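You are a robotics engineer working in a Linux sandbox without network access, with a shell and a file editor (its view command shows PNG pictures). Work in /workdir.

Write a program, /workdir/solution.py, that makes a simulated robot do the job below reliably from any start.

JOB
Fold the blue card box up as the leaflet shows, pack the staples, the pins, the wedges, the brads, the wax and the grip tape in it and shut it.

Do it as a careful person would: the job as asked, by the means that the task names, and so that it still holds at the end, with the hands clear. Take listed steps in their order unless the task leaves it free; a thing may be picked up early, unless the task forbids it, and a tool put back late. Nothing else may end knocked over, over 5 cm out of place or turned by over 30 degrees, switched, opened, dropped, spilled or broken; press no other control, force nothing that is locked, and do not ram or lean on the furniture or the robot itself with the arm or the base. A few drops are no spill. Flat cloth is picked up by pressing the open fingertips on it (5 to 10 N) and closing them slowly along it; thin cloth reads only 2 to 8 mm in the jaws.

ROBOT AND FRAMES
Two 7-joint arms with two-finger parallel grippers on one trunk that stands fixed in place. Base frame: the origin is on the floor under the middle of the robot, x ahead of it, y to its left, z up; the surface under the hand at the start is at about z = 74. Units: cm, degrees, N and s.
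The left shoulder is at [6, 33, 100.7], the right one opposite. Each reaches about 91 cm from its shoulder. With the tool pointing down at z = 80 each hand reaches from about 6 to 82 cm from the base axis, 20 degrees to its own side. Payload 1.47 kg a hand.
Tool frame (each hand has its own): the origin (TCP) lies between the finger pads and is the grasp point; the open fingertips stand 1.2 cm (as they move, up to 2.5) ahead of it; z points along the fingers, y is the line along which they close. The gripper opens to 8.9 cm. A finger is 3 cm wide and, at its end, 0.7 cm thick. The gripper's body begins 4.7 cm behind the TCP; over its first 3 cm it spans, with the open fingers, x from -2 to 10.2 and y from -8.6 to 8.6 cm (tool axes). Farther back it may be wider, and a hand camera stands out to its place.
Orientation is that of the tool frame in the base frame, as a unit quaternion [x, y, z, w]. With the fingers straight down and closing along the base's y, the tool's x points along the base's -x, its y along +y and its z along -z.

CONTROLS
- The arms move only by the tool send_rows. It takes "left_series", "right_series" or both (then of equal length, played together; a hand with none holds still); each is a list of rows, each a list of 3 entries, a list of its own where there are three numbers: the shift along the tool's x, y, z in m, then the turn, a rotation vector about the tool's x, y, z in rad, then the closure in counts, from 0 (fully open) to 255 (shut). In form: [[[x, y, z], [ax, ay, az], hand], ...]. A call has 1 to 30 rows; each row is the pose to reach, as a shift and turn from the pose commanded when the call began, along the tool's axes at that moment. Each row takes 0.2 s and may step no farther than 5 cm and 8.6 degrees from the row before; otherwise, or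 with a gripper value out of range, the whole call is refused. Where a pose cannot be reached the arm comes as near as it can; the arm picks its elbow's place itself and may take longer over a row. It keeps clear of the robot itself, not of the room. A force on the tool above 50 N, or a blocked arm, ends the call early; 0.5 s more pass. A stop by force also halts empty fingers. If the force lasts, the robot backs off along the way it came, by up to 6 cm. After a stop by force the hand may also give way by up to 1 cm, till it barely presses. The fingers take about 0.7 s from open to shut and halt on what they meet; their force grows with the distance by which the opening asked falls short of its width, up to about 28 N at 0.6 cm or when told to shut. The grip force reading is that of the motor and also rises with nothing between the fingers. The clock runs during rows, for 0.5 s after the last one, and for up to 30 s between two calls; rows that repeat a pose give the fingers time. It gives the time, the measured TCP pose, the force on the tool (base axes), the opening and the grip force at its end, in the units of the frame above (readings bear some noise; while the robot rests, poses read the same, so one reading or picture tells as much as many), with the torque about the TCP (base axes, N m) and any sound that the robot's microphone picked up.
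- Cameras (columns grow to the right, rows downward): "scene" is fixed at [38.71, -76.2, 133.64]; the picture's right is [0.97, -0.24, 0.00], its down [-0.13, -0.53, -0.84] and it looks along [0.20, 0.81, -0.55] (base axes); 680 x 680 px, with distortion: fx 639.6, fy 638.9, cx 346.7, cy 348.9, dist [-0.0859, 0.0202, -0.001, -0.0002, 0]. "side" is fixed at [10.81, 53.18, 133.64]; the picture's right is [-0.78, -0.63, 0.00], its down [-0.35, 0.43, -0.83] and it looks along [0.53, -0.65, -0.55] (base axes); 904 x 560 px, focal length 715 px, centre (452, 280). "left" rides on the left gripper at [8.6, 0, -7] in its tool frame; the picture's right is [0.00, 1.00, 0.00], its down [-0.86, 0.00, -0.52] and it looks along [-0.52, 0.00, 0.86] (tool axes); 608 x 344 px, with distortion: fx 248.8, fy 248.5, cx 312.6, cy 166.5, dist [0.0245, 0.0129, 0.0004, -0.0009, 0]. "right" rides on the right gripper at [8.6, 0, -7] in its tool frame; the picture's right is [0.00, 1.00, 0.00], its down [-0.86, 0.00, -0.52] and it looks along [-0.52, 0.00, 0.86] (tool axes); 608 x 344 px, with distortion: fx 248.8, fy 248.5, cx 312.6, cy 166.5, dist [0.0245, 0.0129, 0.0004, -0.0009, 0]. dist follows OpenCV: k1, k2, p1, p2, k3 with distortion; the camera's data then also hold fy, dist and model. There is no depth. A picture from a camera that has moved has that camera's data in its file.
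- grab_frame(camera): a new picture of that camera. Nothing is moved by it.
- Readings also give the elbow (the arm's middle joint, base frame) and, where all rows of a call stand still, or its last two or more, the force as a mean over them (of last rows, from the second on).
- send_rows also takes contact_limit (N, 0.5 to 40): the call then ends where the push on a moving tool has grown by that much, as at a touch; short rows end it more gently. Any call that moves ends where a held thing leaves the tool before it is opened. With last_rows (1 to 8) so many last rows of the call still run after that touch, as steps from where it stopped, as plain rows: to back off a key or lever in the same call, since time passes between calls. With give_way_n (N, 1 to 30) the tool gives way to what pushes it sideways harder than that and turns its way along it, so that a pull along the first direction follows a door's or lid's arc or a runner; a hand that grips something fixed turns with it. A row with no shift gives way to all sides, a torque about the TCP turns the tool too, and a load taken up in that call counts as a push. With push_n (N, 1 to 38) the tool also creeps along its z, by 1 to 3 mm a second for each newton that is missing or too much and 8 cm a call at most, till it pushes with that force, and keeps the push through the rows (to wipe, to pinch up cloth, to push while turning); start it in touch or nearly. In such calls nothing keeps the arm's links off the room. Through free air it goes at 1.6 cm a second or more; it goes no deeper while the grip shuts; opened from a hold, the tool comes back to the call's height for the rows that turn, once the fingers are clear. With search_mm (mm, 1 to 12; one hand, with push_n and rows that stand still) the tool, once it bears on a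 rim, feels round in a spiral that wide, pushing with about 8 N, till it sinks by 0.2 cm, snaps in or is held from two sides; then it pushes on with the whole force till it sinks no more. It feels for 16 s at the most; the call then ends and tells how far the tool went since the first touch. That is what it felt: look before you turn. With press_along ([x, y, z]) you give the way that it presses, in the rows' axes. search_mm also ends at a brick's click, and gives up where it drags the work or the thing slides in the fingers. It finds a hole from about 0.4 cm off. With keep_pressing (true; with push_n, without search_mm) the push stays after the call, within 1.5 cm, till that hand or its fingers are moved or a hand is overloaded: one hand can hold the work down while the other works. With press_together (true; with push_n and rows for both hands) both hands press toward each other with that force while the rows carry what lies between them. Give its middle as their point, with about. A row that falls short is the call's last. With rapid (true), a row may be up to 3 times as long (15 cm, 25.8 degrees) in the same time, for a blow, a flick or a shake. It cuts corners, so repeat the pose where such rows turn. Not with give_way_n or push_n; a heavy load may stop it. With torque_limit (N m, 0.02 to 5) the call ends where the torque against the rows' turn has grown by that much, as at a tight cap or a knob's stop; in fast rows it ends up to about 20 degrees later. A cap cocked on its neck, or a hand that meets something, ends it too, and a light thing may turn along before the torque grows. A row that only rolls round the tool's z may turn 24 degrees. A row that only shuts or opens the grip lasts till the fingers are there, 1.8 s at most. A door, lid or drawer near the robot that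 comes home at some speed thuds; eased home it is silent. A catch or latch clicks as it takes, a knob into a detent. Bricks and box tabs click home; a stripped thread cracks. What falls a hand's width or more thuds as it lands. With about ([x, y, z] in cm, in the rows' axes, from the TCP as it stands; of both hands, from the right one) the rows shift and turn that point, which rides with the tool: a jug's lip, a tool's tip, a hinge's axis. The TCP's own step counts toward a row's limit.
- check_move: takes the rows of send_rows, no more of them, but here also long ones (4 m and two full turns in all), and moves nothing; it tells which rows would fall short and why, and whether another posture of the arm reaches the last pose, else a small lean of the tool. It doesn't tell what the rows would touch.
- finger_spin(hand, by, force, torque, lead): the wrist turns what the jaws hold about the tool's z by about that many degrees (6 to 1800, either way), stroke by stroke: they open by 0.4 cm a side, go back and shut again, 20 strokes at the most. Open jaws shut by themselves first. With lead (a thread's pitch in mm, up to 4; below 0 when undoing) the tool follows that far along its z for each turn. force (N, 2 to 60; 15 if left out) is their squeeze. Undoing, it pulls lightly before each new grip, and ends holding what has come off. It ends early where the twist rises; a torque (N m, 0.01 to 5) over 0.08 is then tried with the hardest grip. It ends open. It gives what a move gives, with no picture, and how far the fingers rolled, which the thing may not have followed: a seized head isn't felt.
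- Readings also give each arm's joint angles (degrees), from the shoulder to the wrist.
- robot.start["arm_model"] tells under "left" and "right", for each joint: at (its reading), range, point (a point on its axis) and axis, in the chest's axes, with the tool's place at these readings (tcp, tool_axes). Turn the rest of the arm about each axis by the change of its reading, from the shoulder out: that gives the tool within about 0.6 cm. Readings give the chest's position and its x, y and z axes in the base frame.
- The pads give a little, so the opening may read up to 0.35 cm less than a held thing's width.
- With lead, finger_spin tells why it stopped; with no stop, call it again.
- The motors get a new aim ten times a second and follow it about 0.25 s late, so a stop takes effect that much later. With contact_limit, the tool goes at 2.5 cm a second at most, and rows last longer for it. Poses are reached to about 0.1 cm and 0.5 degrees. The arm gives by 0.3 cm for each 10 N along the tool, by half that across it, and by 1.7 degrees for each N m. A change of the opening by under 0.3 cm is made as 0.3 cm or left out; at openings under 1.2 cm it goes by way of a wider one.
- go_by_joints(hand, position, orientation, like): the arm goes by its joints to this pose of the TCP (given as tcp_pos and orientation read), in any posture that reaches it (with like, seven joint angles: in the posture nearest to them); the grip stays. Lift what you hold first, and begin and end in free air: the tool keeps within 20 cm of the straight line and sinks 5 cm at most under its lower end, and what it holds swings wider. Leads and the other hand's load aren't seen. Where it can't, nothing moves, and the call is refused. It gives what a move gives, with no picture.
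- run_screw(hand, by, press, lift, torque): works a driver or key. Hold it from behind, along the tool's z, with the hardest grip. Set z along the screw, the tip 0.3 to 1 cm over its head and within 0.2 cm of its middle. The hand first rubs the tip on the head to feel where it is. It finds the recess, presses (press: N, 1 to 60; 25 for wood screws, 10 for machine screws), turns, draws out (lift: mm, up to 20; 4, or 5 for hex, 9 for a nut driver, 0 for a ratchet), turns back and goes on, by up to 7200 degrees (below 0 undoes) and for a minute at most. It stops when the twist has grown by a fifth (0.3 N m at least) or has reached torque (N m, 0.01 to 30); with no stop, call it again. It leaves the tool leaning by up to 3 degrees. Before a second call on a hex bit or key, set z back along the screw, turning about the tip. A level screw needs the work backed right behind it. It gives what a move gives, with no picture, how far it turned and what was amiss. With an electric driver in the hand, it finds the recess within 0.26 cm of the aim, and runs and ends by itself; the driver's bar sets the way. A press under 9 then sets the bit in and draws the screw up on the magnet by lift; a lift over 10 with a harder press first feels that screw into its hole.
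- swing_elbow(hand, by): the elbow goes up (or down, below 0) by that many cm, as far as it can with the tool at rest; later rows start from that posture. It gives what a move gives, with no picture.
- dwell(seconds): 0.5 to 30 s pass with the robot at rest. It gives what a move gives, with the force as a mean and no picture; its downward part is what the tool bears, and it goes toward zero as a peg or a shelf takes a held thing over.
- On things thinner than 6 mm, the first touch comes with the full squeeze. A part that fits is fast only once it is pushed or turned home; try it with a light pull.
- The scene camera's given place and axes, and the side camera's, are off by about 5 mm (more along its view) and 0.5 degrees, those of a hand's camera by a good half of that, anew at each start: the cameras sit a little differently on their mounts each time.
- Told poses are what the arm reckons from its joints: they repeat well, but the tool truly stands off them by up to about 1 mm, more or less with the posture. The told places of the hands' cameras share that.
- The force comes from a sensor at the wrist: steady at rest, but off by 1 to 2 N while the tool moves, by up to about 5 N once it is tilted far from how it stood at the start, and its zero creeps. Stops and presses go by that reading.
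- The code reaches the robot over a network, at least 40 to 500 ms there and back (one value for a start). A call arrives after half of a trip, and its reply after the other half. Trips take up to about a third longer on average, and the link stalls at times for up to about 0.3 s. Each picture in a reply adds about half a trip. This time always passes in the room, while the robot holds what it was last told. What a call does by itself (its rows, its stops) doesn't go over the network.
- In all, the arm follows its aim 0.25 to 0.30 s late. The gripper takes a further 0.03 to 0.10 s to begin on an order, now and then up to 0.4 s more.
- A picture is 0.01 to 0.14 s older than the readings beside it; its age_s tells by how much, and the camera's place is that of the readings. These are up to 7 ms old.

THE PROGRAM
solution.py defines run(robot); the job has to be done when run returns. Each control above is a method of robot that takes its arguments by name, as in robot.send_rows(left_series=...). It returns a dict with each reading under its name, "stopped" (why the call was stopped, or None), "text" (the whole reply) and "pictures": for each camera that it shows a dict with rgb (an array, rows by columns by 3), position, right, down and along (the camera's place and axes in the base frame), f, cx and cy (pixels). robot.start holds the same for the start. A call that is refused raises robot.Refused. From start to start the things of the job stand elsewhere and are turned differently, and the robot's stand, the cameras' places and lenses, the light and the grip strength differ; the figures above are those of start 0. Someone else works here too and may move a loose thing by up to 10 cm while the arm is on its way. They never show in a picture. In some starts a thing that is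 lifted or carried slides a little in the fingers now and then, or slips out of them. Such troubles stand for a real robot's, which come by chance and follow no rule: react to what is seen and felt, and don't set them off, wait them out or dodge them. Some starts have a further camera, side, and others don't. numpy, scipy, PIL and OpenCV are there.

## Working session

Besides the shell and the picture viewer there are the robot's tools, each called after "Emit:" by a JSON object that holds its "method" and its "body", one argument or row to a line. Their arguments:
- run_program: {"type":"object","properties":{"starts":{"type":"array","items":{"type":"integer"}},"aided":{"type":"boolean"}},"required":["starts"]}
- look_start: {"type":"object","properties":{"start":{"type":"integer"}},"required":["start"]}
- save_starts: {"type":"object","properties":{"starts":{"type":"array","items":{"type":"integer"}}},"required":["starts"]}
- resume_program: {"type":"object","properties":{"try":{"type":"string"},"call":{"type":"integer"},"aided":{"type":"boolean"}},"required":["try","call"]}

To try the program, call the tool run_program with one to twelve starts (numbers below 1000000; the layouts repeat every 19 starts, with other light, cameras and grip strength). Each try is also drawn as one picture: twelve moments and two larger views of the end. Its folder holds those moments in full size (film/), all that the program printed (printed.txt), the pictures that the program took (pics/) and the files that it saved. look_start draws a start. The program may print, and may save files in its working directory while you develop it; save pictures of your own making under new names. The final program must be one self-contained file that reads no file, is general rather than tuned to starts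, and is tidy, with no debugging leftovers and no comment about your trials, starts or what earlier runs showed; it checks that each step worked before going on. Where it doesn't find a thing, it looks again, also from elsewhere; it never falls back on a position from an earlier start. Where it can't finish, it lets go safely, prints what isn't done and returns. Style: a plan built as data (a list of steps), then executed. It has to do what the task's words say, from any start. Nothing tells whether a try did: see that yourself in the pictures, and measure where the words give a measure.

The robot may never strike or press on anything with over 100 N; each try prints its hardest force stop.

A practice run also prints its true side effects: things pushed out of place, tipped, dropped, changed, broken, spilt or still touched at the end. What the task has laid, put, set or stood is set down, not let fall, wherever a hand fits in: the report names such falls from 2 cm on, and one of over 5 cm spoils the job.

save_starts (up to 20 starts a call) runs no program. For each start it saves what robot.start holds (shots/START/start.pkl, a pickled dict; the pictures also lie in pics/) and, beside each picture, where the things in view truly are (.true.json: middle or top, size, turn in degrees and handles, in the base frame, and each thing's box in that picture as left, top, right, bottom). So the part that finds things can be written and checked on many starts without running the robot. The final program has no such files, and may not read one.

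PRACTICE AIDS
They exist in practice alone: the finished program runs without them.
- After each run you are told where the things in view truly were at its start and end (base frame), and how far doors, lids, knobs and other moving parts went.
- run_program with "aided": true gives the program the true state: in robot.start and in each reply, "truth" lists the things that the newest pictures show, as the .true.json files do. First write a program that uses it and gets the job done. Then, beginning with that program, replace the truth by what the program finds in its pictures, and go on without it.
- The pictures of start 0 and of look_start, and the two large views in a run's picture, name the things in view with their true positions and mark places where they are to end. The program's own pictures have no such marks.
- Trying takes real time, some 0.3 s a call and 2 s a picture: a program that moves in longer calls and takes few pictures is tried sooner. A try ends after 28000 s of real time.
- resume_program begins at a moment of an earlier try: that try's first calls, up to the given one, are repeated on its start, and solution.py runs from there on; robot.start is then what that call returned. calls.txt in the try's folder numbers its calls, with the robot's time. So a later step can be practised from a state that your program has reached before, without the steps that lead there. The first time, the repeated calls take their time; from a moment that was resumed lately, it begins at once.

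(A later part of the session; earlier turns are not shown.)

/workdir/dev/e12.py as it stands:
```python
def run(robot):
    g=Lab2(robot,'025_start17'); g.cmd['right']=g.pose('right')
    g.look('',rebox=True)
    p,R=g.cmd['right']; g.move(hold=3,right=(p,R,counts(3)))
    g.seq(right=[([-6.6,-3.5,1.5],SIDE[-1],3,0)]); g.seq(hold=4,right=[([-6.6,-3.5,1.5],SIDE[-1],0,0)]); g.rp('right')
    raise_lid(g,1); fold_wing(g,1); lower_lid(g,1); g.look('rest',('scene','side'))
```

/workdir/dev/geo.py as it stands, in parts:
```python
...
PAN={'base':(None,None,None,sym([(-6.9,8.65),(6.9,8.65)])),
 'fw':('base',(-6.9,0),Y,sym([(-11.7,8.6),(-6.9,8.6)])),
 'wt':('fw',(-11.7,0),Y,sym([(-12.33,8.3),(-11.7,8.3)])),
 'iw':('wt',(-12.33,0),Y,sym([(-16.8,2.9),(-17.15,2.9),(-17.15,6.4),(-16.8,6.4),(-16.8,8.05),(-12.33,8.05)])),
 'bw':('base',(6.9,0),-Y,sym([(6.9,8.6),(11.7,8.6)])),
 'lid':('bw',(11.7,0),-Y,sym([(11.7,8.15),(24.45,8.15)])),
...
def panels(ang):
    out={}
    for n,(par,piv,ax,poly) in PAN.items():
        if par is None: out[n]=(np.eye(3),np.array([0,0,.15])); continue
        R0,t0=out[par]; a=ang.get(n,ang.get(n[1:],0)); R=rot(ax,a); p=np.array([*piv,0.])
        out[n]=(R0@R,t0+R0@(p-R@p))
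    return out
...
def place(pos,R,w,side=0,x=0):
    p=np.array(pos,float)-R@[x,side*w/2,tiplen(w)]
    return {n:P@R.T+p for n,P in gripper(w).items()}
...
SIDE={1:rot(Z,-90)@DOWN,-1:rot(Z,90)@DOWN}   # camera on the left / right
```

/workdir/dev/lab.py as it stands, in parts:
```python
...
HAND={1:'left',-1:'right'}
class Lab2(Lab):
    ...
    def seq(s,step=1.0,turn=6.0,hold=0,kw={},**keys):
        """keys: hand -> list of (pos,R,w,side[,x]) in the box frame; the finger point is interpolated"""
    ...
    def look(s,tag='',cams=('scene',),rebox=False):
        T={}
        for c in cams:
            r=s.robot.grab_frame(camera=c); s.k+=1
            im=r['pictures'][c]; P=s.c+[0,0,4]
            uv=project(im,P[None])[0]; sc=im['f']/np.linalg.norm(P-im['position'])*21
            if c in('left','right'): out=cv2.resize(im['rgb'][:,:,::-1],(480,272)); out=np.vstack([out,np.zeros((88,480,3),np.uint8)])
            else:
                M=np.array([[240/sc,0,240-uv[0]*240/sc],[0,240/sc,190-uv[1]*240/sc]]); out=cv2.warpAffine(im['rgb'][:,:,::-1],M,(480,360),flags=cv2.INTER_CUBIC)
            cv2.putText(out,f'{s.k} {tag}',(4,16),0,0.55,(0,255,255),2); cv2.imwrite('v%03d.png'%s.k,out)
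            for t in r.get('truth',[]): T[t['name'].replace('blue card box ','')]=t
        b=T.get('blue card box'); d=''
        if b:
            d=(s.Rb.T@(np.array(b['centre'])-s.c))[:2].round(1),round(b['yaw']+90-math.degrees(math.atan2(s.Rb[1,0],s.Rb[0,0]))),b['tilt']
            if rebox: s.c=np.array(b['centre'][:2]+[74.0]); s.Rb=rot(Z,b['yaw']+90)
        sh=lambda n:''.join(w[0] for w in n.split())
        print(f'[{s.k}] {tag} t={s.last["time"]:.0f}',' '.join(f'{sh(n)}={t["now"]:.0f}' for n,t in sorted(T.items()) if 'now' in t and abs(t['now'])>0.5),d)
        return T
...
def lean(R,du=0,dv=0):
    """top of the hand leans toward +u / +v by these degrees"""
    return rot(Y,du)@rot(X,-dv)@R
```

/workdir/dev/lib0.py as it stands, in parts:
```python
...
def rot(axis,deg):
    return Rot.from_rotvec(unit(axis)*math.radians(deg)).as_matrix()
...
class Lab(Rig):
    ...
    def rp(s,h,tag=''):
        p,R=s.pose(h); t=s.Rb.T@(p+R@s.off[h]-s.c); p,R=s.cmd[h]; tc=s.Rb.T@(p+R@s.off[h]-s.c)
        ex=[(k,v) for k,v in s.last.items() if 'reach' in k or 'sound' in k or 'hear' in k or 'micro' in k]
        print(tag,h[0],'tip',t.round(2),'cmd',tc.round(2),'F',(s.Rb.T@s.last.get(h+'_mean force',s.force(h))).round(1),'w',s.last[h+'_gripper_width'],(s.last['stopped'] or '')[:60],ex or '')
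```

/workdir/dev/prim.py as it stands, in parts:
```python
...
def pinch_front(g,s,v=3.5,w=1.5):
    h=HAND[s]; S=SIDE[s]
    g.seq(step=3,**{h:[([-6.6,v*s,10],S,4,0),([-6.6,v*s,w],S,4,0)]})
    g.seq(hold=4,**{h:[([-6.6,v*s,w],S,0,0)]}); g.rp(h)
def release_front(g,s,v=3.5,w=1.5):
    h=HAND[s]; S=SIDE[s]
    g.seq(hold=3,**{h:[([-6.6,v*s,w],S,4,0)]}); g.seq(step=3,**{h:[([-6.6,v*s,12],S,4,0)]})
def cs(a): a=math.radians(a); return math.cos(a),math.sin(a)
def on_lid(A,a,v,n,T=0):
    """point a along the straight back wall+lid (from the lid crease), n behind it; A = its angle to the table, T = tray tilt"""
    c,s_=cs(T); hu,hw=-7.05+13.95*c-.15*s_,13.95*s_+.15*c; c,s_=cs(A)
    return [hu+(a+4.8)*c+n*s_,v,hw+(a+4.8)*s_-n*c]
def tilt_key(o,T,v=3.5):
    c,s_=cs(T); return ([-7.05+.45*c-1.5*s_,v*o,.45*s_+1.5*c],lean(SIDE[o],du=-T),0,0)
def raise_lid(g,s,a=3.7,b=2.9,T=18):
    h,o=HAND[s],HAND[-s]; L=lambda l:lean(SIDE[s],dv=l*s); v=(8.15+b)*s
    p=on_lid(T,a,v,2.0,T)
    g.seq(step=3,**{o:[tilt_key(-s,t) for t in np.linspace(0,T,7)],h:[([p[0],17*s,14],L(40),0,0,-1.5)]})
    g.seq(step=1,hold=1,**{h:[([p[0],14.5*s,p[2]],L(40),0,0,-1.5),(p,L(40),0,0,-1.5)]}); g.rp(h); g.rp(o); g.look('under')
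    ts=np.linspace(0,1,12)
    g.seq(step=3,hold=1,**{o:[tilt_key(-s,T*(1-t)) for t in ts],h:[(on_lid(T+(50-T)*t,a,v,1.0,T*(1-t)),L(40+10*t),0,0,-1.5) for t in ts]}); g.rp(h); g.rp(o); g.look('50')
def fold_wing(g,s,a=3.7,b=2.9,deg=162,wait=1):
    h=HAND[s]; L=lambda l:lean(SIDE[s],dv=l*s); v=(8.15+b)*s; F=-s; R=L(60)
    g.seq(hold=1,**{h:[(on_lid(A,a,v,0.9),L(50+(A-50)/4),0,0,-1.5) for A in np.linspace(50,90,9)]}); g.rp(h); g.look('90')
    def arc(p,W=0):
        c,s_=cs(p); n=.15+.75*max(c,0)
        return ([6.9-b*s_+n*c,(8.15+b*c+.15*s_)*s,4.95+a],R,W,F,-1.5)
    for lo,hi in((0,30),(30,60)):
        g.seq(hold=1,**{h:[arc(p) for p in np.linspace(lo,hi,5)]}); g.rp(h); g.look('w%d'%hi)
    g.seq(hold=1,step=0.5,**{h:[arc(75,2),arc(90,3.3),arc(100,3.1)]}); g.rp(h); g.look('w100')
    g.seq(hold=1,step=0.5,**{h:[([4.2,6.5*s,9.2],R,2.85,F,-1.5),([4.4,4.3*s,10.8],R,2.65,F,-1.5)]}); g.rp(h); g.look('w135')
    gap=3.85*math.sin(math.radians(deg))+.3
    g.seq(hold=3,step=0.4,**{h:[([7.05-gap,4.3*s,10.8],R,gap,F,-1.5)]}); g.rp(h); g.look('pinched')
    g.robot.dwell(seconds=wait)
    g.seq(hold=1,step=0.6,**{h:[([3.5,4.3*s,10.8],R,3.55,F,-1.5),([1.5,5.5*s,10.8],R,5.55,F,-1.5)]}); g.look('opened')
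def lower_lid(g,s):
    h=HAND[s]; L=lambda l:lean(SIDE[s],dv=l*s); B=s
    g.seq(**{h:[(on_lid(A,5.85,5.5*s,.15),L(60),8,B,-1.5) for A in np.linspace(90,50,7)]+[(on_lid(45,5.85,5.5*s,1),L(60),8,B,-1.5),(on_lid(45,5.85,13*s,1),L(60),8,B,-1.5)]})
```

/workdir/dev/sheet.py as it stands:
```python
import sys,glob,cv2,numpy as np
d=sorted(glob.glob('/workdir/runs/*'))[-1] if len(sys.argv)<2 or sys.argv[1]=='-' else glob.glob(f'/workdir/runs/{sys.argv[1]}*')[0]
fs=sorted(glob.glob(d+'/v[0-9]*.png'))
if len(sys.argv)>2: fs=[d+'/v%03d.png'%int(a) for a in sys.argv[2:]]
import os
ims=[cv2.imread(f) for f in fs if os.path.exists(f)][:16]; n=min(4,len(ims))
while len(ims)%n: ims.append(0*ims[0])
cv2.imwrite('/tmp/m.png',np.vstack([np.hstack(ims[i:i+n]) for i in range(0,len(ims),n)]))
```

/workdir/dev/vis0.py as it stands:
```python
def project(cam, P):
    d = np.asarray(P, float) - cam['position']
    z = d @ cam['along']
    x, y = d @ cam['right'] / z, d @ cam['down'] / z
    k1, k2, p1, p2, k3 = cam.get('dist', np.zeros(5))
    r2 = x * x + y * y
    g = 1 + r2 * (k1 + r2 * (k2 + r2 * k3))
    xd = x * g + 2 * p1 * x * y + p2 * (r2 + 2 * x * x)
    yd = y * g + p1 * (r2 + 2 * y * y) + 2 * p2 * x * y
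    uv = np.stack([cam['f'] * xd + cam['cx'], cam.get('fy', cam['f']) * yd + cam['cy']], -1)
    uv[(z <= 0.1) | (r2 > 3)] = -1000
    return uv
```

Emit:
{"method": "resume_program", "body": {
  "try": "025_start17",
  "call": 133,
  "aided": true
}}

```text
start 17: the program ran to its end; ended at 335 s after 27 calls; force stops 0; side effects: spares box front is still touched; spares box inner is still touched; picture: runs/026_start17/film.png
truly, at the start (base frame, cm): blue card box middle [43.6, 0.2, 74.1], turned -88.0 degrees; staples middle [39.2, 21.8, 74.9], turned -104.0 degrees; blue card box inside top [43.8, 0.2, 74.3], turned -88.0 degrees; pins middle [71.4, -16.6, 74.9], turned -67.0 degrees; wedges middle [31.6, 24.2, 74.9], turned -45.0 degrees; brads middle [56.2, -18.8, 74.9], turned 31.0 degrees; wax middle [47.7, -22.3, 74.9], turned -1.0 degrees; grip tape middle [46.8, 25.9, 74.9], turned -151.0 degrees; blue card box left back ear middle [52.5, 11.5, 74.1], turned to 0.0 degrees (shut 90.0, open 0.0); blue card box left lid wing middle [61.7, 10.8, 74.1], turned to 0.0 degrees (shut 90.0, open 0.0); blue card box right side middle [44.0, -10.9, 74.1], turned to 0.0 degrees (shut 90.0, open 0.0); blue card box left side middle [43.3, 11.3, 74.1], turned to 0.0 degrees (shut 90.0, open 0.0); blue card box right front ear middle [34.5, -11.2, 74.1], turned to -0.0 degrees (shut 90.0, open 0.0); blue card box right back ear middle [53.2, -10.6, 74.1], turned to 0.0 degrees (shut 90.0, open 0.0); blue card box lid middle [61.7, 0.8, 74.1], turned to -0.0 degrees (shut 90.0, open 0.0); blue card box back wall middle [52.9, 0.5, 74.1], turned to -0.0 degrees (shut 90.0, open 0.0)
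truly, at the end (base frame, cm): blue card box middle [45.6, 0.5, 74.2], turned -88.0 degrees; staples middle [39.2, 21.8, 74.9], turned -104.0 degrees; blue card box inside top [45.7, 0.6, 74.3], turned -88.0 degrees; pins middle [71.4, -16.6, 74.9], turned -67.0 degrees; wedges middle [31.6, 24.2, 74.9], turned -45.0 degrees; brads middle [56.2, -18.8, 74.9], turned 31.0 degrees; wax middle [47.7, -22.3, 74.9], turned -1.0 degrees; grip tape middle [46.8, 25.9, 74.9], turned -151.0 degrees; blue card box right front ear middle [39.2, -5.4, 76.6], turned to 89.6 degrees (shut 90.0, open 0.0); blue card box wall top middle [39.0, 0.3, 79.0], turned to 89.6 degrees (shut 90.0, open 0.0); blue card box inner wall middle [39.3, 0.3, 76.6], turned to 90.9 degrees (shut 90.0, open 0.0); blue card box front wall middle [38.6, 0.3, 76.6], turned to 89.5 degrees (shut 90.0, open 0.0); blue card box right side middle [45.9, -8.1, 76.6], turned to 89.8 degrees (shut 90.0, open 0.0); blue card box left front ear middle [38.8, 6.0, 76.6], turned to 89.6 degrees (shut 90.0, open 0.0); blue card box left back ear middle [52.7, 6.9, 76.6], turned to 72.6 degrees (shut 90.0, open 0.0); blue card box left lid wing middle [63.6, 11.3, 74.5], turned to 0.5 degrees (shut 90.0, open 0.0)
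truly, parts that move: blue card box left back ear turns from 90 (shut) to 0 (open) degrees: 0 at the start, 0 to 159 on the way, 72.6 at the end; blue card box left lid wing turns from 90 (shut) to 0 (open) degrees: 0 at the start, 0 to 0.5 on the way, 0.5 at the end; blue card box right side turns from 90 (shut) to 0 (open) degrees: 0 at the start, 0 to 89.9 on the way, 89.8 at the end; blue card box left side turns from 90 (shut) to 0 (open) degrees: 0 at the start, 0 to 89.4 on the way, 89.1 at the end; blue card box right front ear turns from 90 (shut) to 0 (open) degrees: -0 at the start, -0 to 89.6 on the way, 89.6 at the end; blue card box right back ear turns from 90 (shut) to 0 (open) degrees: 0 at the start, 0 to 157.3 on the way, 88.2 at the end; blue card box lid turns from 90 (shut) to 0 (open) degrees: -0 at the start, -0 to -0 on the way, -0 at the end; blue card box back wall turns from 90 (shut) to 0 (open) degrees: -0 at the start, -0.8 to 2.6 on the way, 2.6 at the end
resumed 292.7 292.7
[1]  t=293 fw=90 iw=90 lbe=91 lfe=90 ls=89 rbe=88 rs=90 wt=90 (array([ 0.8, -0. ]), 0, 1)
 r tip [-6.59 -3.5   1.54] cmd [-6.6 -3.5  1.5] F [-0.2 -0.2  0.6] w 0.97  
 l tip [14.9  11.06  5.05] cmd [14.87 11.05  5.18] F [-0.1  0.6  0.1] w 0.0  
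 r tip [-7.09 -3.51  1.59] cmd [-7.09 -3.5   1.57] F [ 0.2 -0.1  0.2] w 0.97  
[2] under t=306 fw=90 iw=91 lbe=91 lfe=90 rbe=88 rs=90 wt=90 (array([-0.4,  0. ]), 0, 17)
 l tip [13.23 11.1   5.94] cmd [13.13 11.05  6.02] F [0.2 0.2 0.1] w 0.0  
 r tip [-6.65 -3.49  1.56] cmd [-6.6 -3.5  1.5] F [-0.4  0.   1.1] w 0.97  
[3] 50 t=309 fw=90 iw=91 lbe=91 lfe=90 rbe=88 rs=90 wt=90 (array([0., 0.]), 0, 0)
 l tip [ 7.82 11.06  8.58] cmd [ 7.8  11.05  8.65] F [ 0.1  0.4 -0.1] w 0.0  
[4] 90 t=312 fw=90 iw=91 lbe=91 lfe=90 ls=89 rbe=88 rs=90 wt=90 (array([0., 0.]), 0, 0)
 l tip [ 6.2  10.77  8.51] cmd [ 6.14 10.74  8.65] F [0.1 0.5 0.1] w 0.0  
[5] w30 t=314 fw=90 iw=91 lbe=91 lfe=90 ls=89 rfe=90 rs=90 wt=90 (array([0., 0.]), 0, 0)
 l tip [4.73 9.79 8.49] cmd [4.65 9.73 8.65] F [ 0.2  0.6 -0.2] w 0.0  
[6] w60 t=317 fw=90 iw=91 lbe=91 lfe=90 ls=89 rbe=88 rs=90 wt=90 (array([0., 0.]), 0, 0)
 l tip [4.07 7.84 8.52] cmd [4.02 7.79 8.65] F [ 0.3  0.3 -0.4] w 3.0  
[7] w100 t=319 fw=90 iw=91 lbe=91 lfe=90 ls=89 rfe=90 rs=90 wt=90 (array([0., 0.]), 0, 0)
 l tip [ 4.5   4.39 10.72] cmd [ 4.4  4.3 10.8] F [-0.1  0.5 -0.1] w 2.67  
[8] w135 t=322 bw=3 fw=90 iw=91 lbe=91 lfe=90 ls=89 rs=90 wt=90 (array([0., 0.]), 0, 0)
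 l tip [ 5.61  4.33 10.73] cmd [ 5.56  4.3  10.8 ] F [-0.1  0.4  0. ] w 1.53  
[9] pinched t=324 bw=3 fw=90 iw=91 lbe=91 lfe=90 ls=89 rs=90 wt=90 (array([0., 0.]), 0, 0)
[10] opened t=329 fw=90 iw=91 lbe=91 lfe=90 ls=89 rbe=88 rs=90 wt=90 (array([0., 0.]), 0, 0)
[12] rest t=334 fw=90 iw=91 lbe=73 lfe=90 rfe=90 rs=90 wt=90 (array([0., 0.]), 0, 0)
```

```bash
cd /workdir/dev; python3 sheet.py - 2 3 4 8
```

```text
(no output)
```

View /tmp/m.png

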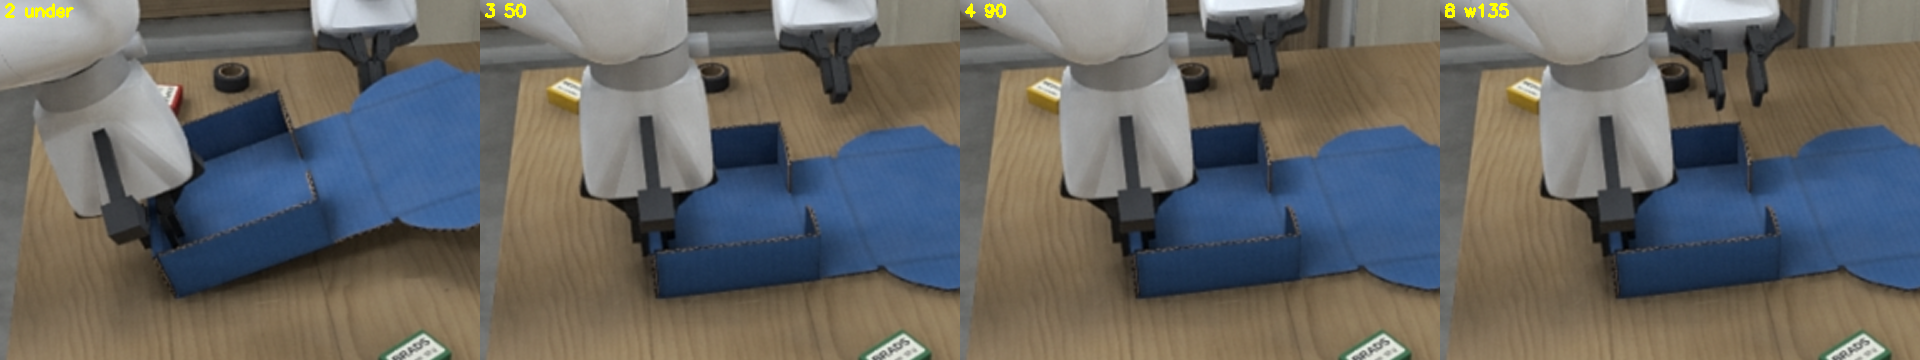

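```bash
cd /workdir/dev; ls ../runs/026_start17/pics | head -8; cat > ov.py <<'E'
exec(open('/workdir/dev/geo.py').read()); exec(open('/workdir/dev/vis0.py').read())
import json
def load(f):
    c=json.load(open(f.replace('.png','.json'))); c={k:(np.array(v) if isinstance(v,list) else v) for k,v in c.items()}; c['bgr']=cv2.imread(f); return c
def overlay(c,ctr,yaw,ang,hands=(),T=0,k=4,half=110,at=(10,5,4)):
    Rb=rot(Z,yaw); W=lambda P:np.array([*ctr,74.])+P@Rb.T
    u0=project(c,W(np.array([at],float)))[0]; M=np.array([[k,0,k*(half-u0[0])],[0,k,k*(half*.75-u0[1])]])
    im=cv2.warpAffine(c['bgr'],M,(2*k*half,int(1.5*k*half)),flags=cv2.INTER_CUBIC); pr=lambda P:(project(c,W(P))*k+M[:,2]).round().astype(np.int32)
    Rt=rot(Y,-T); p0=np.array([-7.05,0,0])
    for n,(R,t) in panels(ang).items():
        P=np.array([[*p,0] for p in PAN[n][3]])@R.T+t; P=(P-p0)@Rt.T+p0
        cv2.polylines(im,[pr(P)],True,(0,255,255),1,cv2.LINE_AA)
    for h in hands:
        for n,P in place(*h).items():
            if n[:3]=='pad': cv2.polylines(im,[cv2.convexHull(pr(P))],True,(0,0,255),1,cv2.LINE_AA)
    return im
E
python3 - <<'E'
exec(open('ov.py').read())
import glob
fs=sorted(glob.glob('/workdir/runs/026_start17/pics/*scene.png'))
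A=dict(s=90,fe=90,be=90,fw=90,wt=90,iw=90)
cv2.imwrite('/tmp/m.png',np.hstack([overlay(load(fs[1]),(45.6,.5),2,A,[([14.9,11.06,5.05],lean(SIDE[1],dv=40),0,0,-1.5)],T=17.5,k=5,half=80,at=(14,9,6)),overlay(load(fs[2]),(45.6,.5),2,A,[([13.23,11.1,5.94],lean(SIDE[1],dv=50),0,0,-1.5)],k=5,half=80,at=(14,9,4))]))
E
```

```text
172_scene.json
172_scene.png
178_scene.json
178_scene.png
180_scene.json
180_scene.png
182_scene.json
182_scene.png
```

View /tmp/m.png

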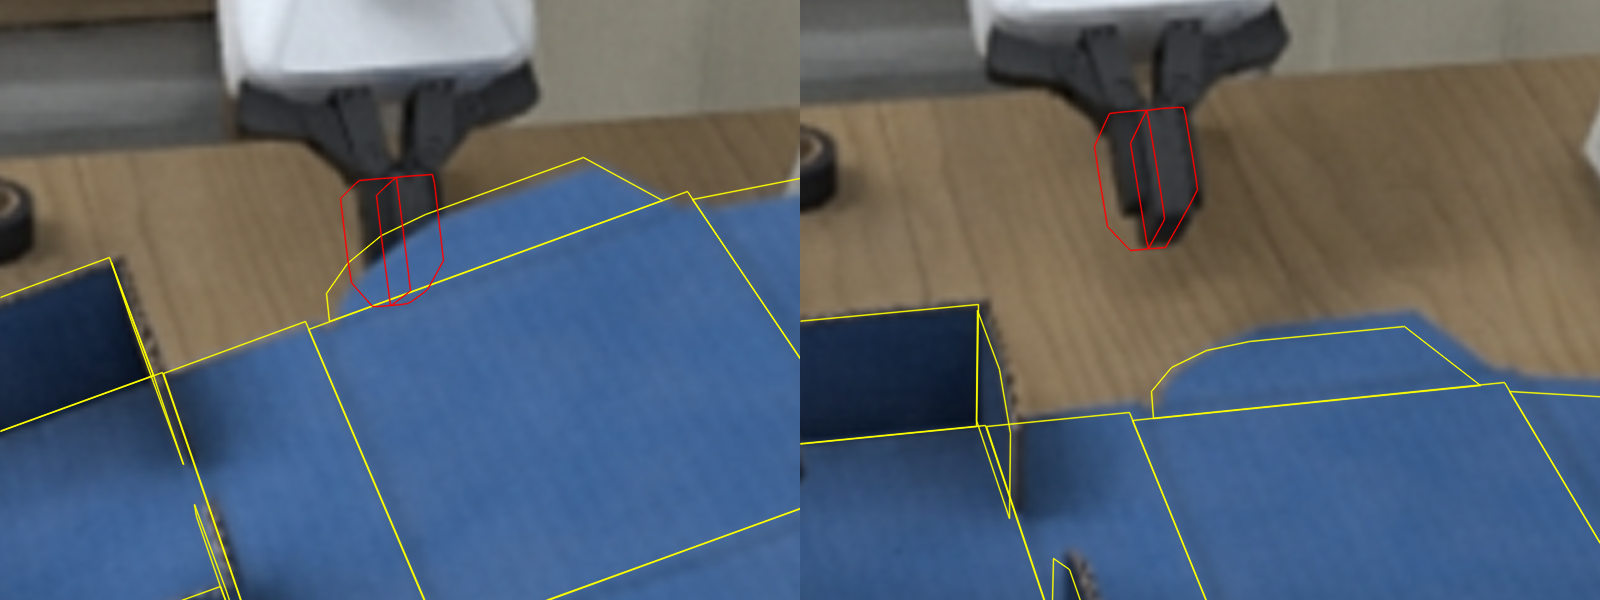

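```bash
cd /workdir/dev; python3 - <<'E'
s=open('prim.py').read()
s=s.replace("def raise_lid(g,s,a=3.7,b=2.9,T=18):","def raise_lid(g,s,a=6.5,b=2.0,T=18):").replace("p=on_lid(T,a,v,2.0,T)","p=on_lid(T,a,v,3.3,T)").replace("on_lid(T+(50-T)*t,a,v,1.0,T*(1-t))","on_lid(T+(50-T)*t,a,v,2.5-t,T*(1-t))")
s=s.replace("""    g.seq(hold=1,**{h:[(on_lid(A,a,v,0.9),L(50+(A-50)/4),0,0,-1.5) for A in np.linspace(50,90,9)]}); g.rp(h); g.look('90')""",
"""    g.seq(hold=1,**{h:[(on_lid(A,6.5,10.15*s,1.5-(A-50)/70),L(50+(A-50)/4),0,0,-1.5) for A in np.linspace(50,88,9)]}); g.rp(h); g.look('88')
    g.seq(hold=1,**{h:[(on_lid(88,a,v,0.9),R,0,0,-1.5)]}); g.rp(h); g.look('low')""").replace("def fold_wing(g,s,a=3.7,b=2.9","def fold_wing(g,s,a=3.9,b=2.7")
s=s.replace("(on_lid(A,5.85,5.5*s,.15),L(60),8,B,-1.5) for A in np.linspace(90,50,7)]+[(on_lid(45,5.85,5.5*s,1),L(60),8,B,-1.5),(on_lid(45,5.85,13*s,1),L(60),8,B,-1.5)]","(on_lid(A,8,6.5*s,.15),rot(Y,(90-A)*.6)@L(60),6.5,B,-1.5) for A in np.linspace(90,45,7)]+[(on_lid(45,8,6.5*s,1),rot(Y,27)@L(60),7,B,-1.5),(on_lid(45,9,13*s,1),rot(Y,27)@L(60),7,B,-1.5)]")
open('prim.py','w').write(s)
E
bash mk e12.py
```

```text
(no output)
```

Emit:
{"method": "resume_program", "body": {
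  "try": "025_start17",
  "call": 133,
  "aided": true
}}

```text
start 17: the program ran to its end; ended at 339 s after 29 calls; force stops 0; side effects: spares box front is still touched; spares box inner is still touched; picture: runs/027_start17/film.png
truly, at the start (base frame, cm): blue card box middle [43.6, 0.2, 74.1], turned -88.0 degrees; staples middle [39.2, 21.8, 74.9], turned -104.0 degrees; blue card box inside top [43.8, 0.2, 74.3], turned -88.0 degrees; pins middle [71.4, -16.6, 74.9], turned -67.0 degrees; wedges middle [31.6, 24.2, 74.9], turned -45.0 degrees; brads middle [56.2, -18.8, 74.9], turned 31.0 degrees; wax middle [47.7, -22.3, 74.9], turned -1.0 degrees; grip tape middle [46.8, 25.9, 74.9], turned -151.0 degrees; blue card box left back ear middle [52.5, 11.5, 74.1], turned to 0.0 degrees (shut 90.0, open 0.0); blue card box left lid wing middle [61.7, 10.8, 74.1], turned to 0.0 degrees (shut 90.0, open 0.0); blue card box right side middle [44.0, -10.9, 74.1], turned to 0.0 degrees (shut 90.0, open 0.0); blue card box left side middle [43.3, 11.3, 74.1], turned to 0.0 degrees (shut 90.0, open 0.0); blue card box right front ear middle [34.5, -11.2, 74.1], turned to -0.0 degrees (shut 90.0, open 0.0); blue card box right back ear middle [53.2, -10.6, 74.1], turned to 0.0 degrees (shut 90.0, open 0.0); blue card box lid middle [61.7, 0.8, 74.1], turned to -0.0 degrees (shut 90.0, open 0.0); blue card box back wall middle [52.9, 0.5, 74.1], turned to -0.0 degrees (shut 90.0, open 0.0)
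truly, at the end (base frame, cm): blue card box middle [45.8, 0.6, 75.2], turned -88.0 degrees; staples middle [39.2, 21.8, 74.9], turned -104.0 degrees; blue card box inside top [45.9, 0.6, 75.3], turned -88.0 degrees; pins middle [71.4, -16.6, 74.9], turned -67.0 degrees; wedges middle [31.6, 24.2, 74.9], turned -45.0 degrees; brads middle [56.2, -18.8, 74.9], turned 31.0 degrees; wax middle [47.7, -22.3, 74.9], turned -1.0 degrees; grip tape middle [46.8, 25.9, 74.9], turned -151.0 degrees; blue card box right front ear middle [39.4, -5.6, 76.9], turned to 89.6 degrees (shut 90.0, open 0.0); blue card box inner wall middle [39.5, 0.1, 77.6], turned to 90.6 degrees (shut 90.0, open 0.0); blue card box front wall middle [38.8, 0.1, 77.6], turned to 89.5 degrees (shut 90.0, open 0.0); blue card box wall top middle [39.2, -0.2, 80.0], turned to 90.0 degrees (shut 90.0, open 0.0); blue card box left lid wing middle [60.0, 9.6, 85.1], turned to 30.3 degrees (shut 90.0, open 0.0); blue card box right side middle [46.0, -8.3, 76.5], turned to 89.8 degrees (shut 90.0, open 0.0); blue card box left front ear middle [39.0, 5.8, 78.3], turned to 89.6 degrees (shut 90.0, open 0.0); blue card box left side middle [45.5, 8.9, 78.7], turned to 89.3 degrees (shut 90.0, open 0.0)
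truly, parts that move: blue card box left back ear turns from 90 (shut) to 0 (open) degrees: 0 at the start, 0 to 90.8 on the way, 90.7 at the end; blue card box left lid wing turns from 90 (shut) to 0 (open) degrees: 0 at the start, 0 to 58.9 on the way, 30.3 at the end; blue card box right side turns from 90 (shut) to 0 (open) degrees: 0 at the start, 0 to 89.8 on the way, 89.8 at the end; blue card box left side turns from 90 (shut) to 0 (open) degrees: 0 at the start, 0 to 89.3 on the way, 89.3 at the end; blue card box right front ear turns from 90 (shut) to 0 (open) degrees: -0 at the start, -0 to 90 on the way, 89.6 at the end; blue card box right back ear turns from 90 (shut) to 0 (open) degrees: 0 at the start, 0 to 88.3 on the way, 88.3 at the end; blue card box lid turns from 90 (shut) to 0 (open) degrees: -0 at the start, -0.4 to -0 on the way, -0.4 at the end; blue card box back wall turns from 90 (shut) to 0 (open) degrees: -0 at the start, -0 to -0 on the way, -0 at the end
resumed 292.7 292.7
[1]  t=293 fw=90 iw=90 lbe=91 lfe=90 ls=89 rfe=90 rs=90 wt=90 (array([ 0.8, -0. ]), 0, 1)
 r tip [-6.59 -3.51  1.54] cmd [-6.6 -3.5  1.5] F [-0.1 -0.   0.5] w 0.97  
 l tip [18.01 10.23  4.67] cmd [17.94 10.15  4.81] F [0.  0.6 0.1] w 0.0  
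 r tip [-7.09 -3.53  1.56] cmd [-7.09 -3.5   1.57] F [0.1 0.1 0. ] w 0.97  
[2] under t=306 fw=90 iw=91 lfe=90 rfe=90 rs=90 wt=90 (array([-0.4,  0. ]), 0, 18)
 l tip [15.42 10.21  7.76] cmd [15.31 10.15  7.84] F [ 0.7  1.1 -0.7] w 0.0  
 r tip [-6.59 -3.5   1.55] cmd [-6.6 -3.5  1.5] F [-0.7 -1.1  3.2] w 0.97  
[3] 50 t=310 fw=90 iw=91 lbe=91 lfe=90 llw=6 rfe=90 rs=90 wt=90 (array([0., 0.]), 0, 2)
 l tip [ 8.28 10.21 11.31] cmd [ 8.25 10.15 11.41] F [ 1.5  0.2 -0.7] w 0.0  
[4] 88 t=314 fw=90 iw=91 lbe=91 lfe=90 llw=4 rfe=90 rs=90 wt=90 (array([-0.1,  0.1]), 1, 1)
 l tip [ 8.14 10.9   8.7 ] cmd [ 8.1  10.85  8.81] F [ 1.4 -0.1  0.6] w 0.0  
[5] low t=316 fw=90 iw=91 lbe=91 lfe=90 llw=3 rfe=90 rs=90 wt=90 (array([-0.1,  0.1]), 1, 0)
 l tip [ 6.44 10.77  8.79] cmd [ 6.24 10.56  8.85] F [2.8 2.6 0.5] w 0.0  
[6] w30 t=318 fw=90 iw=91 lbe=91 lfe=90 llw=8 rfe=90 rs=90 wt=90 (array([-0.1,  0. ]), 0, 1)
 l tip [ 5.33 10.1   8.77] cmd [4.82 9.63 8.85] F [5.1 5.8 0.2] w 0.0  
[7] w60 t=320 fw=90 iw=91 lbe=91 llw=22 ls=89 rfe=90 rs=90 wt=90 (array([-0.1, -0.1]), 0, 1)
 l tip [4.48 8.32 8.7 ] cmd [4.21 7.83 8.85] F [ 1.6  7.3 -0.7] w 3.28  
[8] w100 t=322 fw=90 iw=91 lbe=91 llw=31 ls=89 rfe=90 rs=90 wt=90 (array([ 0.3, -0.5]), -2, 2)
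 l tip [ 5.14  5.22 10.55] cmd [ 4.4  4.3 10.8] F [ 5.5 12.3 -1. ] w 3.04  
[9] w135 t=325 fw=90 iw=91 lbe=91 llw=45 ls=89 rfe=90 rs=90 wt=90 (array([ 0.9, -1.4]), -8, 7)
 l tip [ 6.25  5.11 10.6 ] cmd [ 5.56  4.3  10.8 ] F [ 4.1 11.4  0. ] w 2.24  
[10] pinched t=328 fw=90 iw=91 lbe=91 llw=40 ls=89 rfe=90 rs=90 wt=90 (array([ 0.8, -1.6]), -9, 7)
[11] opened t=332 fw=90 iw=91 lbe=91 llw=59 ls=89 rfe=90 rs=90 wt=90 (array([ 0.1, -0. ]), 0, 8)
[13] rest t=338 fw=90 iw=91 lfe=90 llw=30 ls=89 rfe=90 rs=90 wt=90 (array([0.2, 0.1]), 0, 7)
```

```bash
cd /workdir/dev; python3 sheet.py -
```

```text
(no output)
```

View /tmp/m.png

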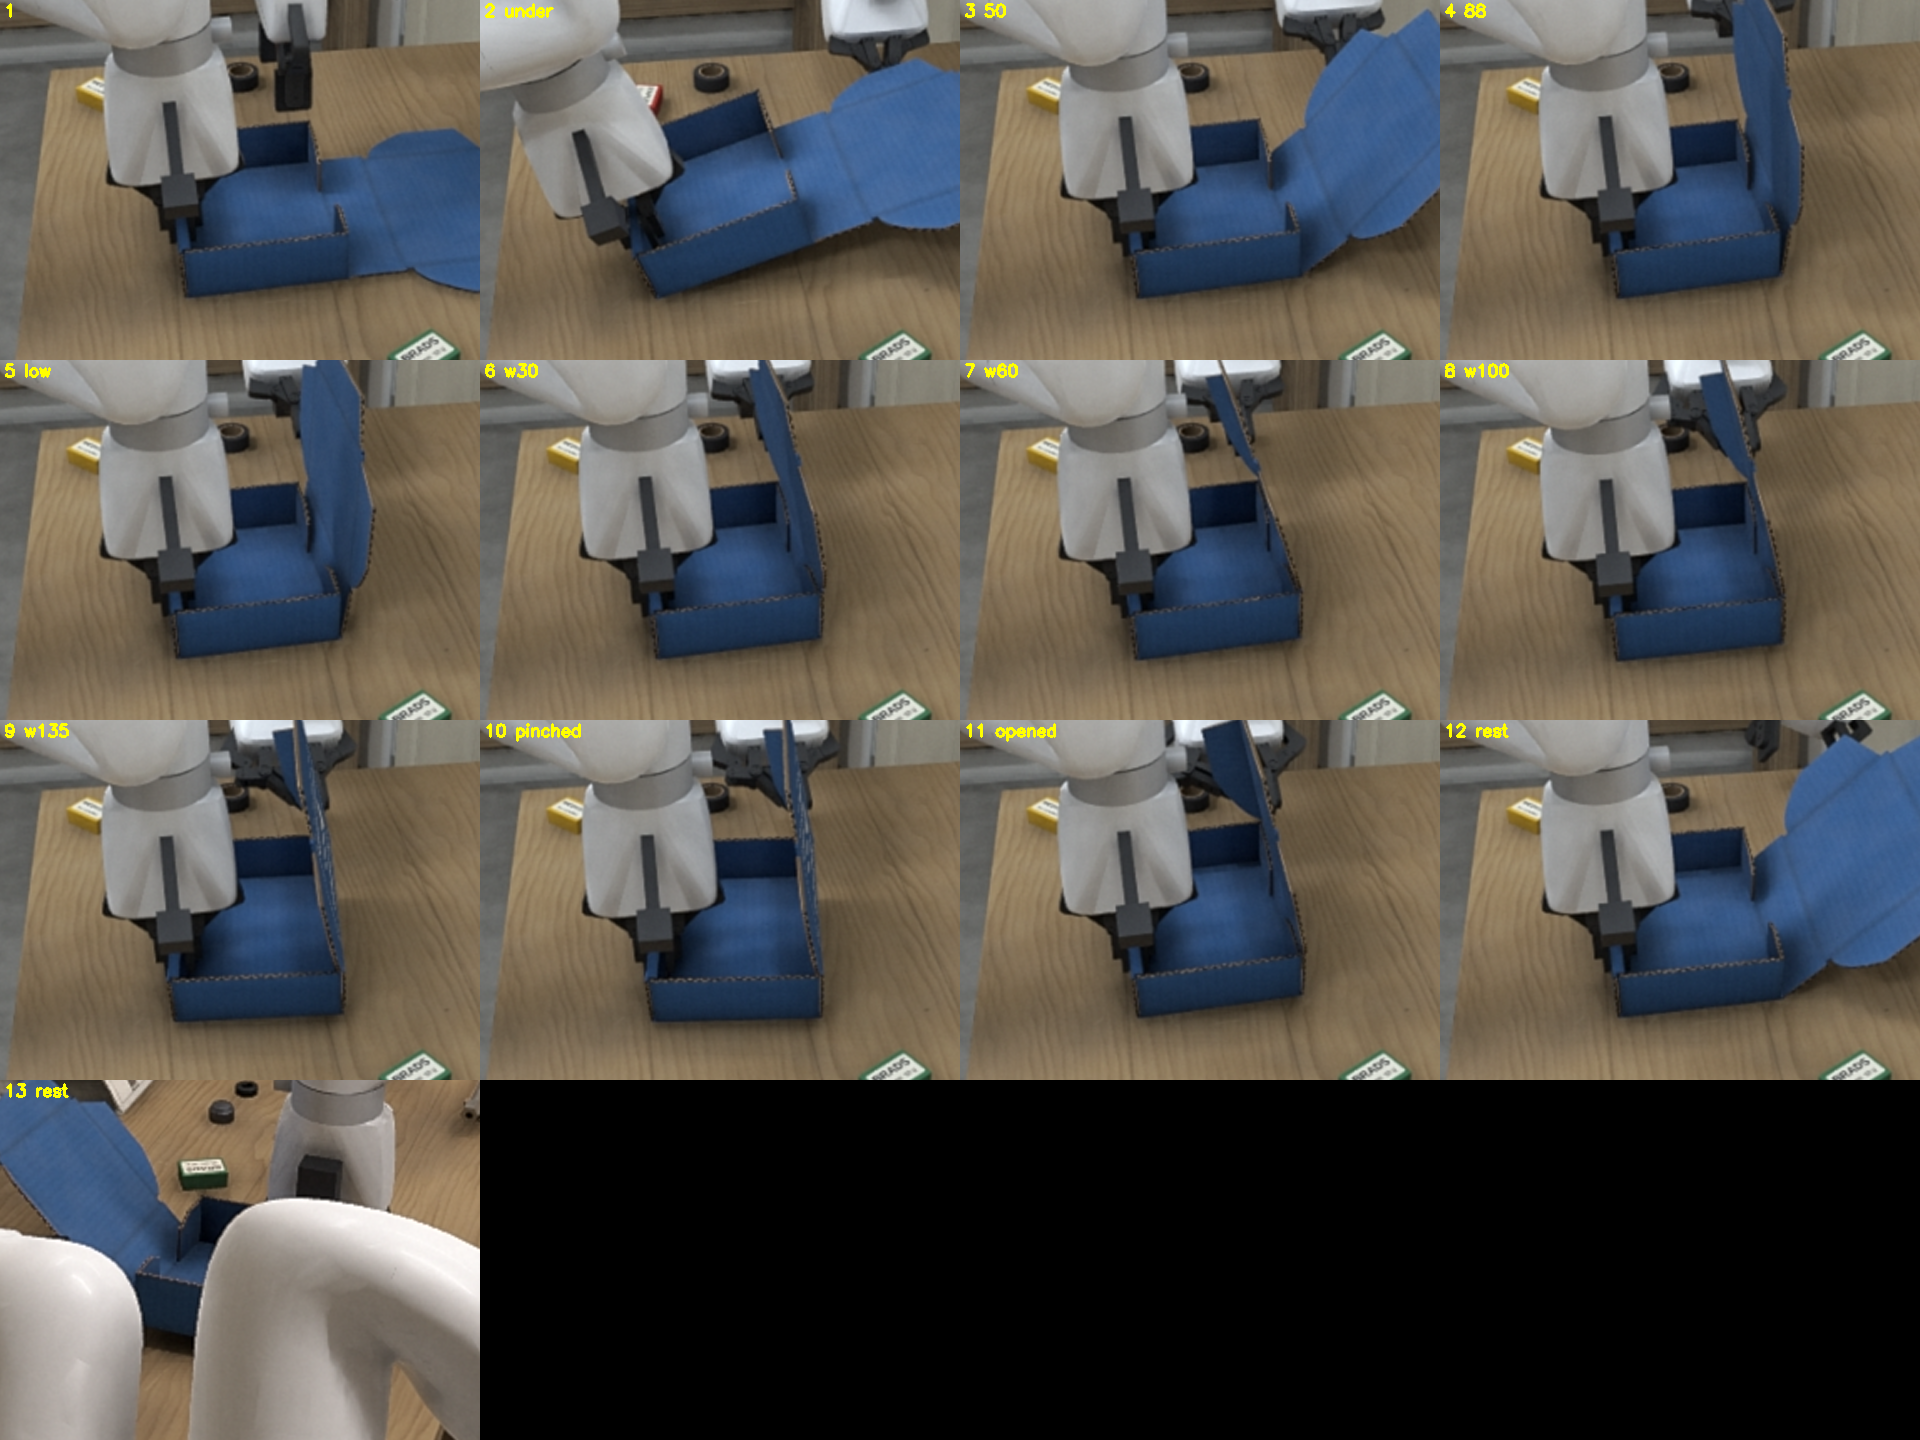

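```bash
cd /workdir/dev; python3 - <<'E'
s=open('prim.py').read()
s=s[:s.index('def raise_lid')]
s+='''def raise_lid(g,s,a=6.5,b=2.0,T=18):
    h,o=HAND[s],HAND[-s]; L=lambda l:lean(SIDE[s],dv=l*s); v=(8.15+b)*s; B=s
    p=on_lid(T,a,v,3.3,T)
    g.seq(step=3,**{o:[tilt_key(-s,t) for t in np.linspace(0,T,7)],h:[([p[0],17*s,14],L(40),7,B,-1.5)]})
    g.seq(step=1,hold=1,**{h:[([p[0],14.5*s,p[2]],L(40),7,B,-1.5),(p,L(40),7,B,-1.5)]}); g.look('under')
    ts=np.linspace(0,1,12)
    g.seq(step=3,hold=1,**{o:[tilt_key(-s,T*(1-t)) for t in ts],h:[(on_lid(T+(50-T)*t,a,v,2.5-1.3*t,T*(1-t)),L(40+10*t),7,B,-1.5) for t in ts]}); g.rp(h); g.rp(o); g.look('50')
    g.seq(hold=1,**{h:[(on_lid(A,a,v,1.2-(A-50)/40),L(50),7-(A-50)/10,B,-1.5) for A in np.linspace(50,91,9)]}); g.rp(h); g.look('90')
    g.seq(hold=1,**{h:[([7.0,9.5*s,14.5],L(40),3,B,-1.5),([7.0,7.5*s,17],L(30),3,B,-1.5),([7.0,4.8*s,16.4],L(30),3,B,0)]}); g.rp(h)
    g.seq(hold=4,step=0.4,**{h:[([6.9,4.8*s,16.4],L(30),0,B,0)]}); g.rp(h); g.look('clamp')
def clamp_lid(g,s):
    h=HAND[s]; R=lean(SIDE[s],dv=30*s)
    g.seq(step=2,**{h:[([6.9,9*s,23.5],R,4,0),([6.9,4.8*s,16.4],R,4,0)]})
    g.seq(hold=4,**{h:[([6.9,4.8*s,16.4],R,0,0)]}); g.rp(h)
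def unclamp_lid(g,s):
    h=HAND[s]; R=lean(SIDE[s],dv=30*s)
    g.seq(hold=3,**{h:[([6.9,4.8*s,16.4],R,4,0)]}); g.seq(step=2,**{h:[([6.9,9*s,23.5],R,4,0),([6.9,15*s,22],R,4,0)]})
def fold_wing(g,s,a=7.5,b=3.0,deg=162,wait=1):
    h=HAND[s]; F=-s; R=lean(SIDE[s],dv=60*s); w=4.95+a
    def arc(p,W=0):
        c,s_=cs(p); n=.15+.75*max(c,0)
        return ([6.9-b*s_+n*c,(8.15+b*c+.15*s_)*s,w],R,W,F,-1.5)
    g.seq(step=3,**{h:[([4,16*s,w+5],R,0,F,-1.5),([10,15*s,w],R,0,F,-1.5),([10,(8.15+b)*s,w],R,0,F,-1.5)]})
    for lo,hi in((0,30),(30,60)):
        g.seq(hold=1,**{h:[arc(p) for p in np.linspace(lo,hi,5)]}); g.rp(h); g.look('w%d'%hi)
    g.seq(hold=1,step=0.5,**{h:[arc(75,2),arc(90,3.6),arc(100,3.5)]}); g.rp(h); g.look('w100')
    g.seq(hold=1,step=0.5,**{h:[([4.2,6.5*s,w],R,3,F,-1.5),([4.4,4.3*s,w],R,2.7,F,-1.5)]}); g.rp(h); g.look('w135')
    gap=3.85*math.sin(math.radians(deg))+.3
    g.seq(hold=3,step=0.4,**{h:[([7.05-gap,4.3*s,w],R,gap,F,-1.5)]}); g.rp(h); g.look('pinched')
    g.robot.dwell(seconds=wait)
    g.seq(hold=1,step=0.6,**{h:[([3.5,4.3*s,w],R,4,F,-1.5),([1.5,5.5*s,w],R,6.5,F,-1.5)]})
    g.seq(step=2,**{h:[([1.5,14*s,w+4],R,6.5,F,-1.5)]}); g.look('opened')
def fold_tuck(g,s,deg=105):
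    h=HAND[s]; R=lean(SIDE[s],dv=30*s); B=s
    def at(A,t,W=0,side=0,d=1.5):
        Rt=rot(Y,90-A-t); return (np.array(on_lid(A,12.75,0,0))+Rt@[0,3.5*s,d],Rt@R,W,side)
    g.seq(step=0.5,hold=1,**{h:[([7.0,4.8*s,16.4],R,1.8,B),at(90,0,1.8,B)]})
    g.seq(step=0.4,hold=4,**{h:[at(90,0)]}); g.rp(h); g.look('tuck held')
    g.seq(hold=1,**{h:[at(90-38*t,deg*t) for t in np.linspace(0,1,16)]}); g.rp(h); g.look('tuck folded')
    g.seq(hold=1,**{h:[at(52,t) for t in np.linspace(deg,60,6)]}); g.rp(h)
    g.seq(hold=3,**{h:[at(52,60,4)]}); g.seq(**{h:[at(52,60,4,0,7)]}); g.look('tuck free')
'''
open('prim.py','w').write(s)
s=open('e12.py').read()
s=s[:s.index('    raise_lid')]+'''    raise_lid(g,1); release_front(g,-1); fold_wing(g,-1)
    clamp_lid(g,-1); unclamp_lid(g,1); fold_wing(g,1)
    g.seq(step=3,left=[([-6.6,8,16],SIDE[1],4,0)]); pinch_front(g,1); fold_tuck(g,-1); g.look('rest',('side',))
'''
open('e12.py','w').write(s)
s=open('lab.py').read()
s=s.replace("P=s.c+[0,0,4]","P=s.c+[0,0,8]")
s=s.replace("if 'now' in t and abs(t['now'])>0.5),d)","if 'now' in t and abs(t['now'])>0.5 and not (abs(t['now']-90)<2.5 and sh(n) in('fw','iw','wt','lfe','rfe','ls','rs','lbe','rbe'))),d)")
open('lab.py','w').write(s)
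E
bash mk e12.py
```

```text
(no output)
```

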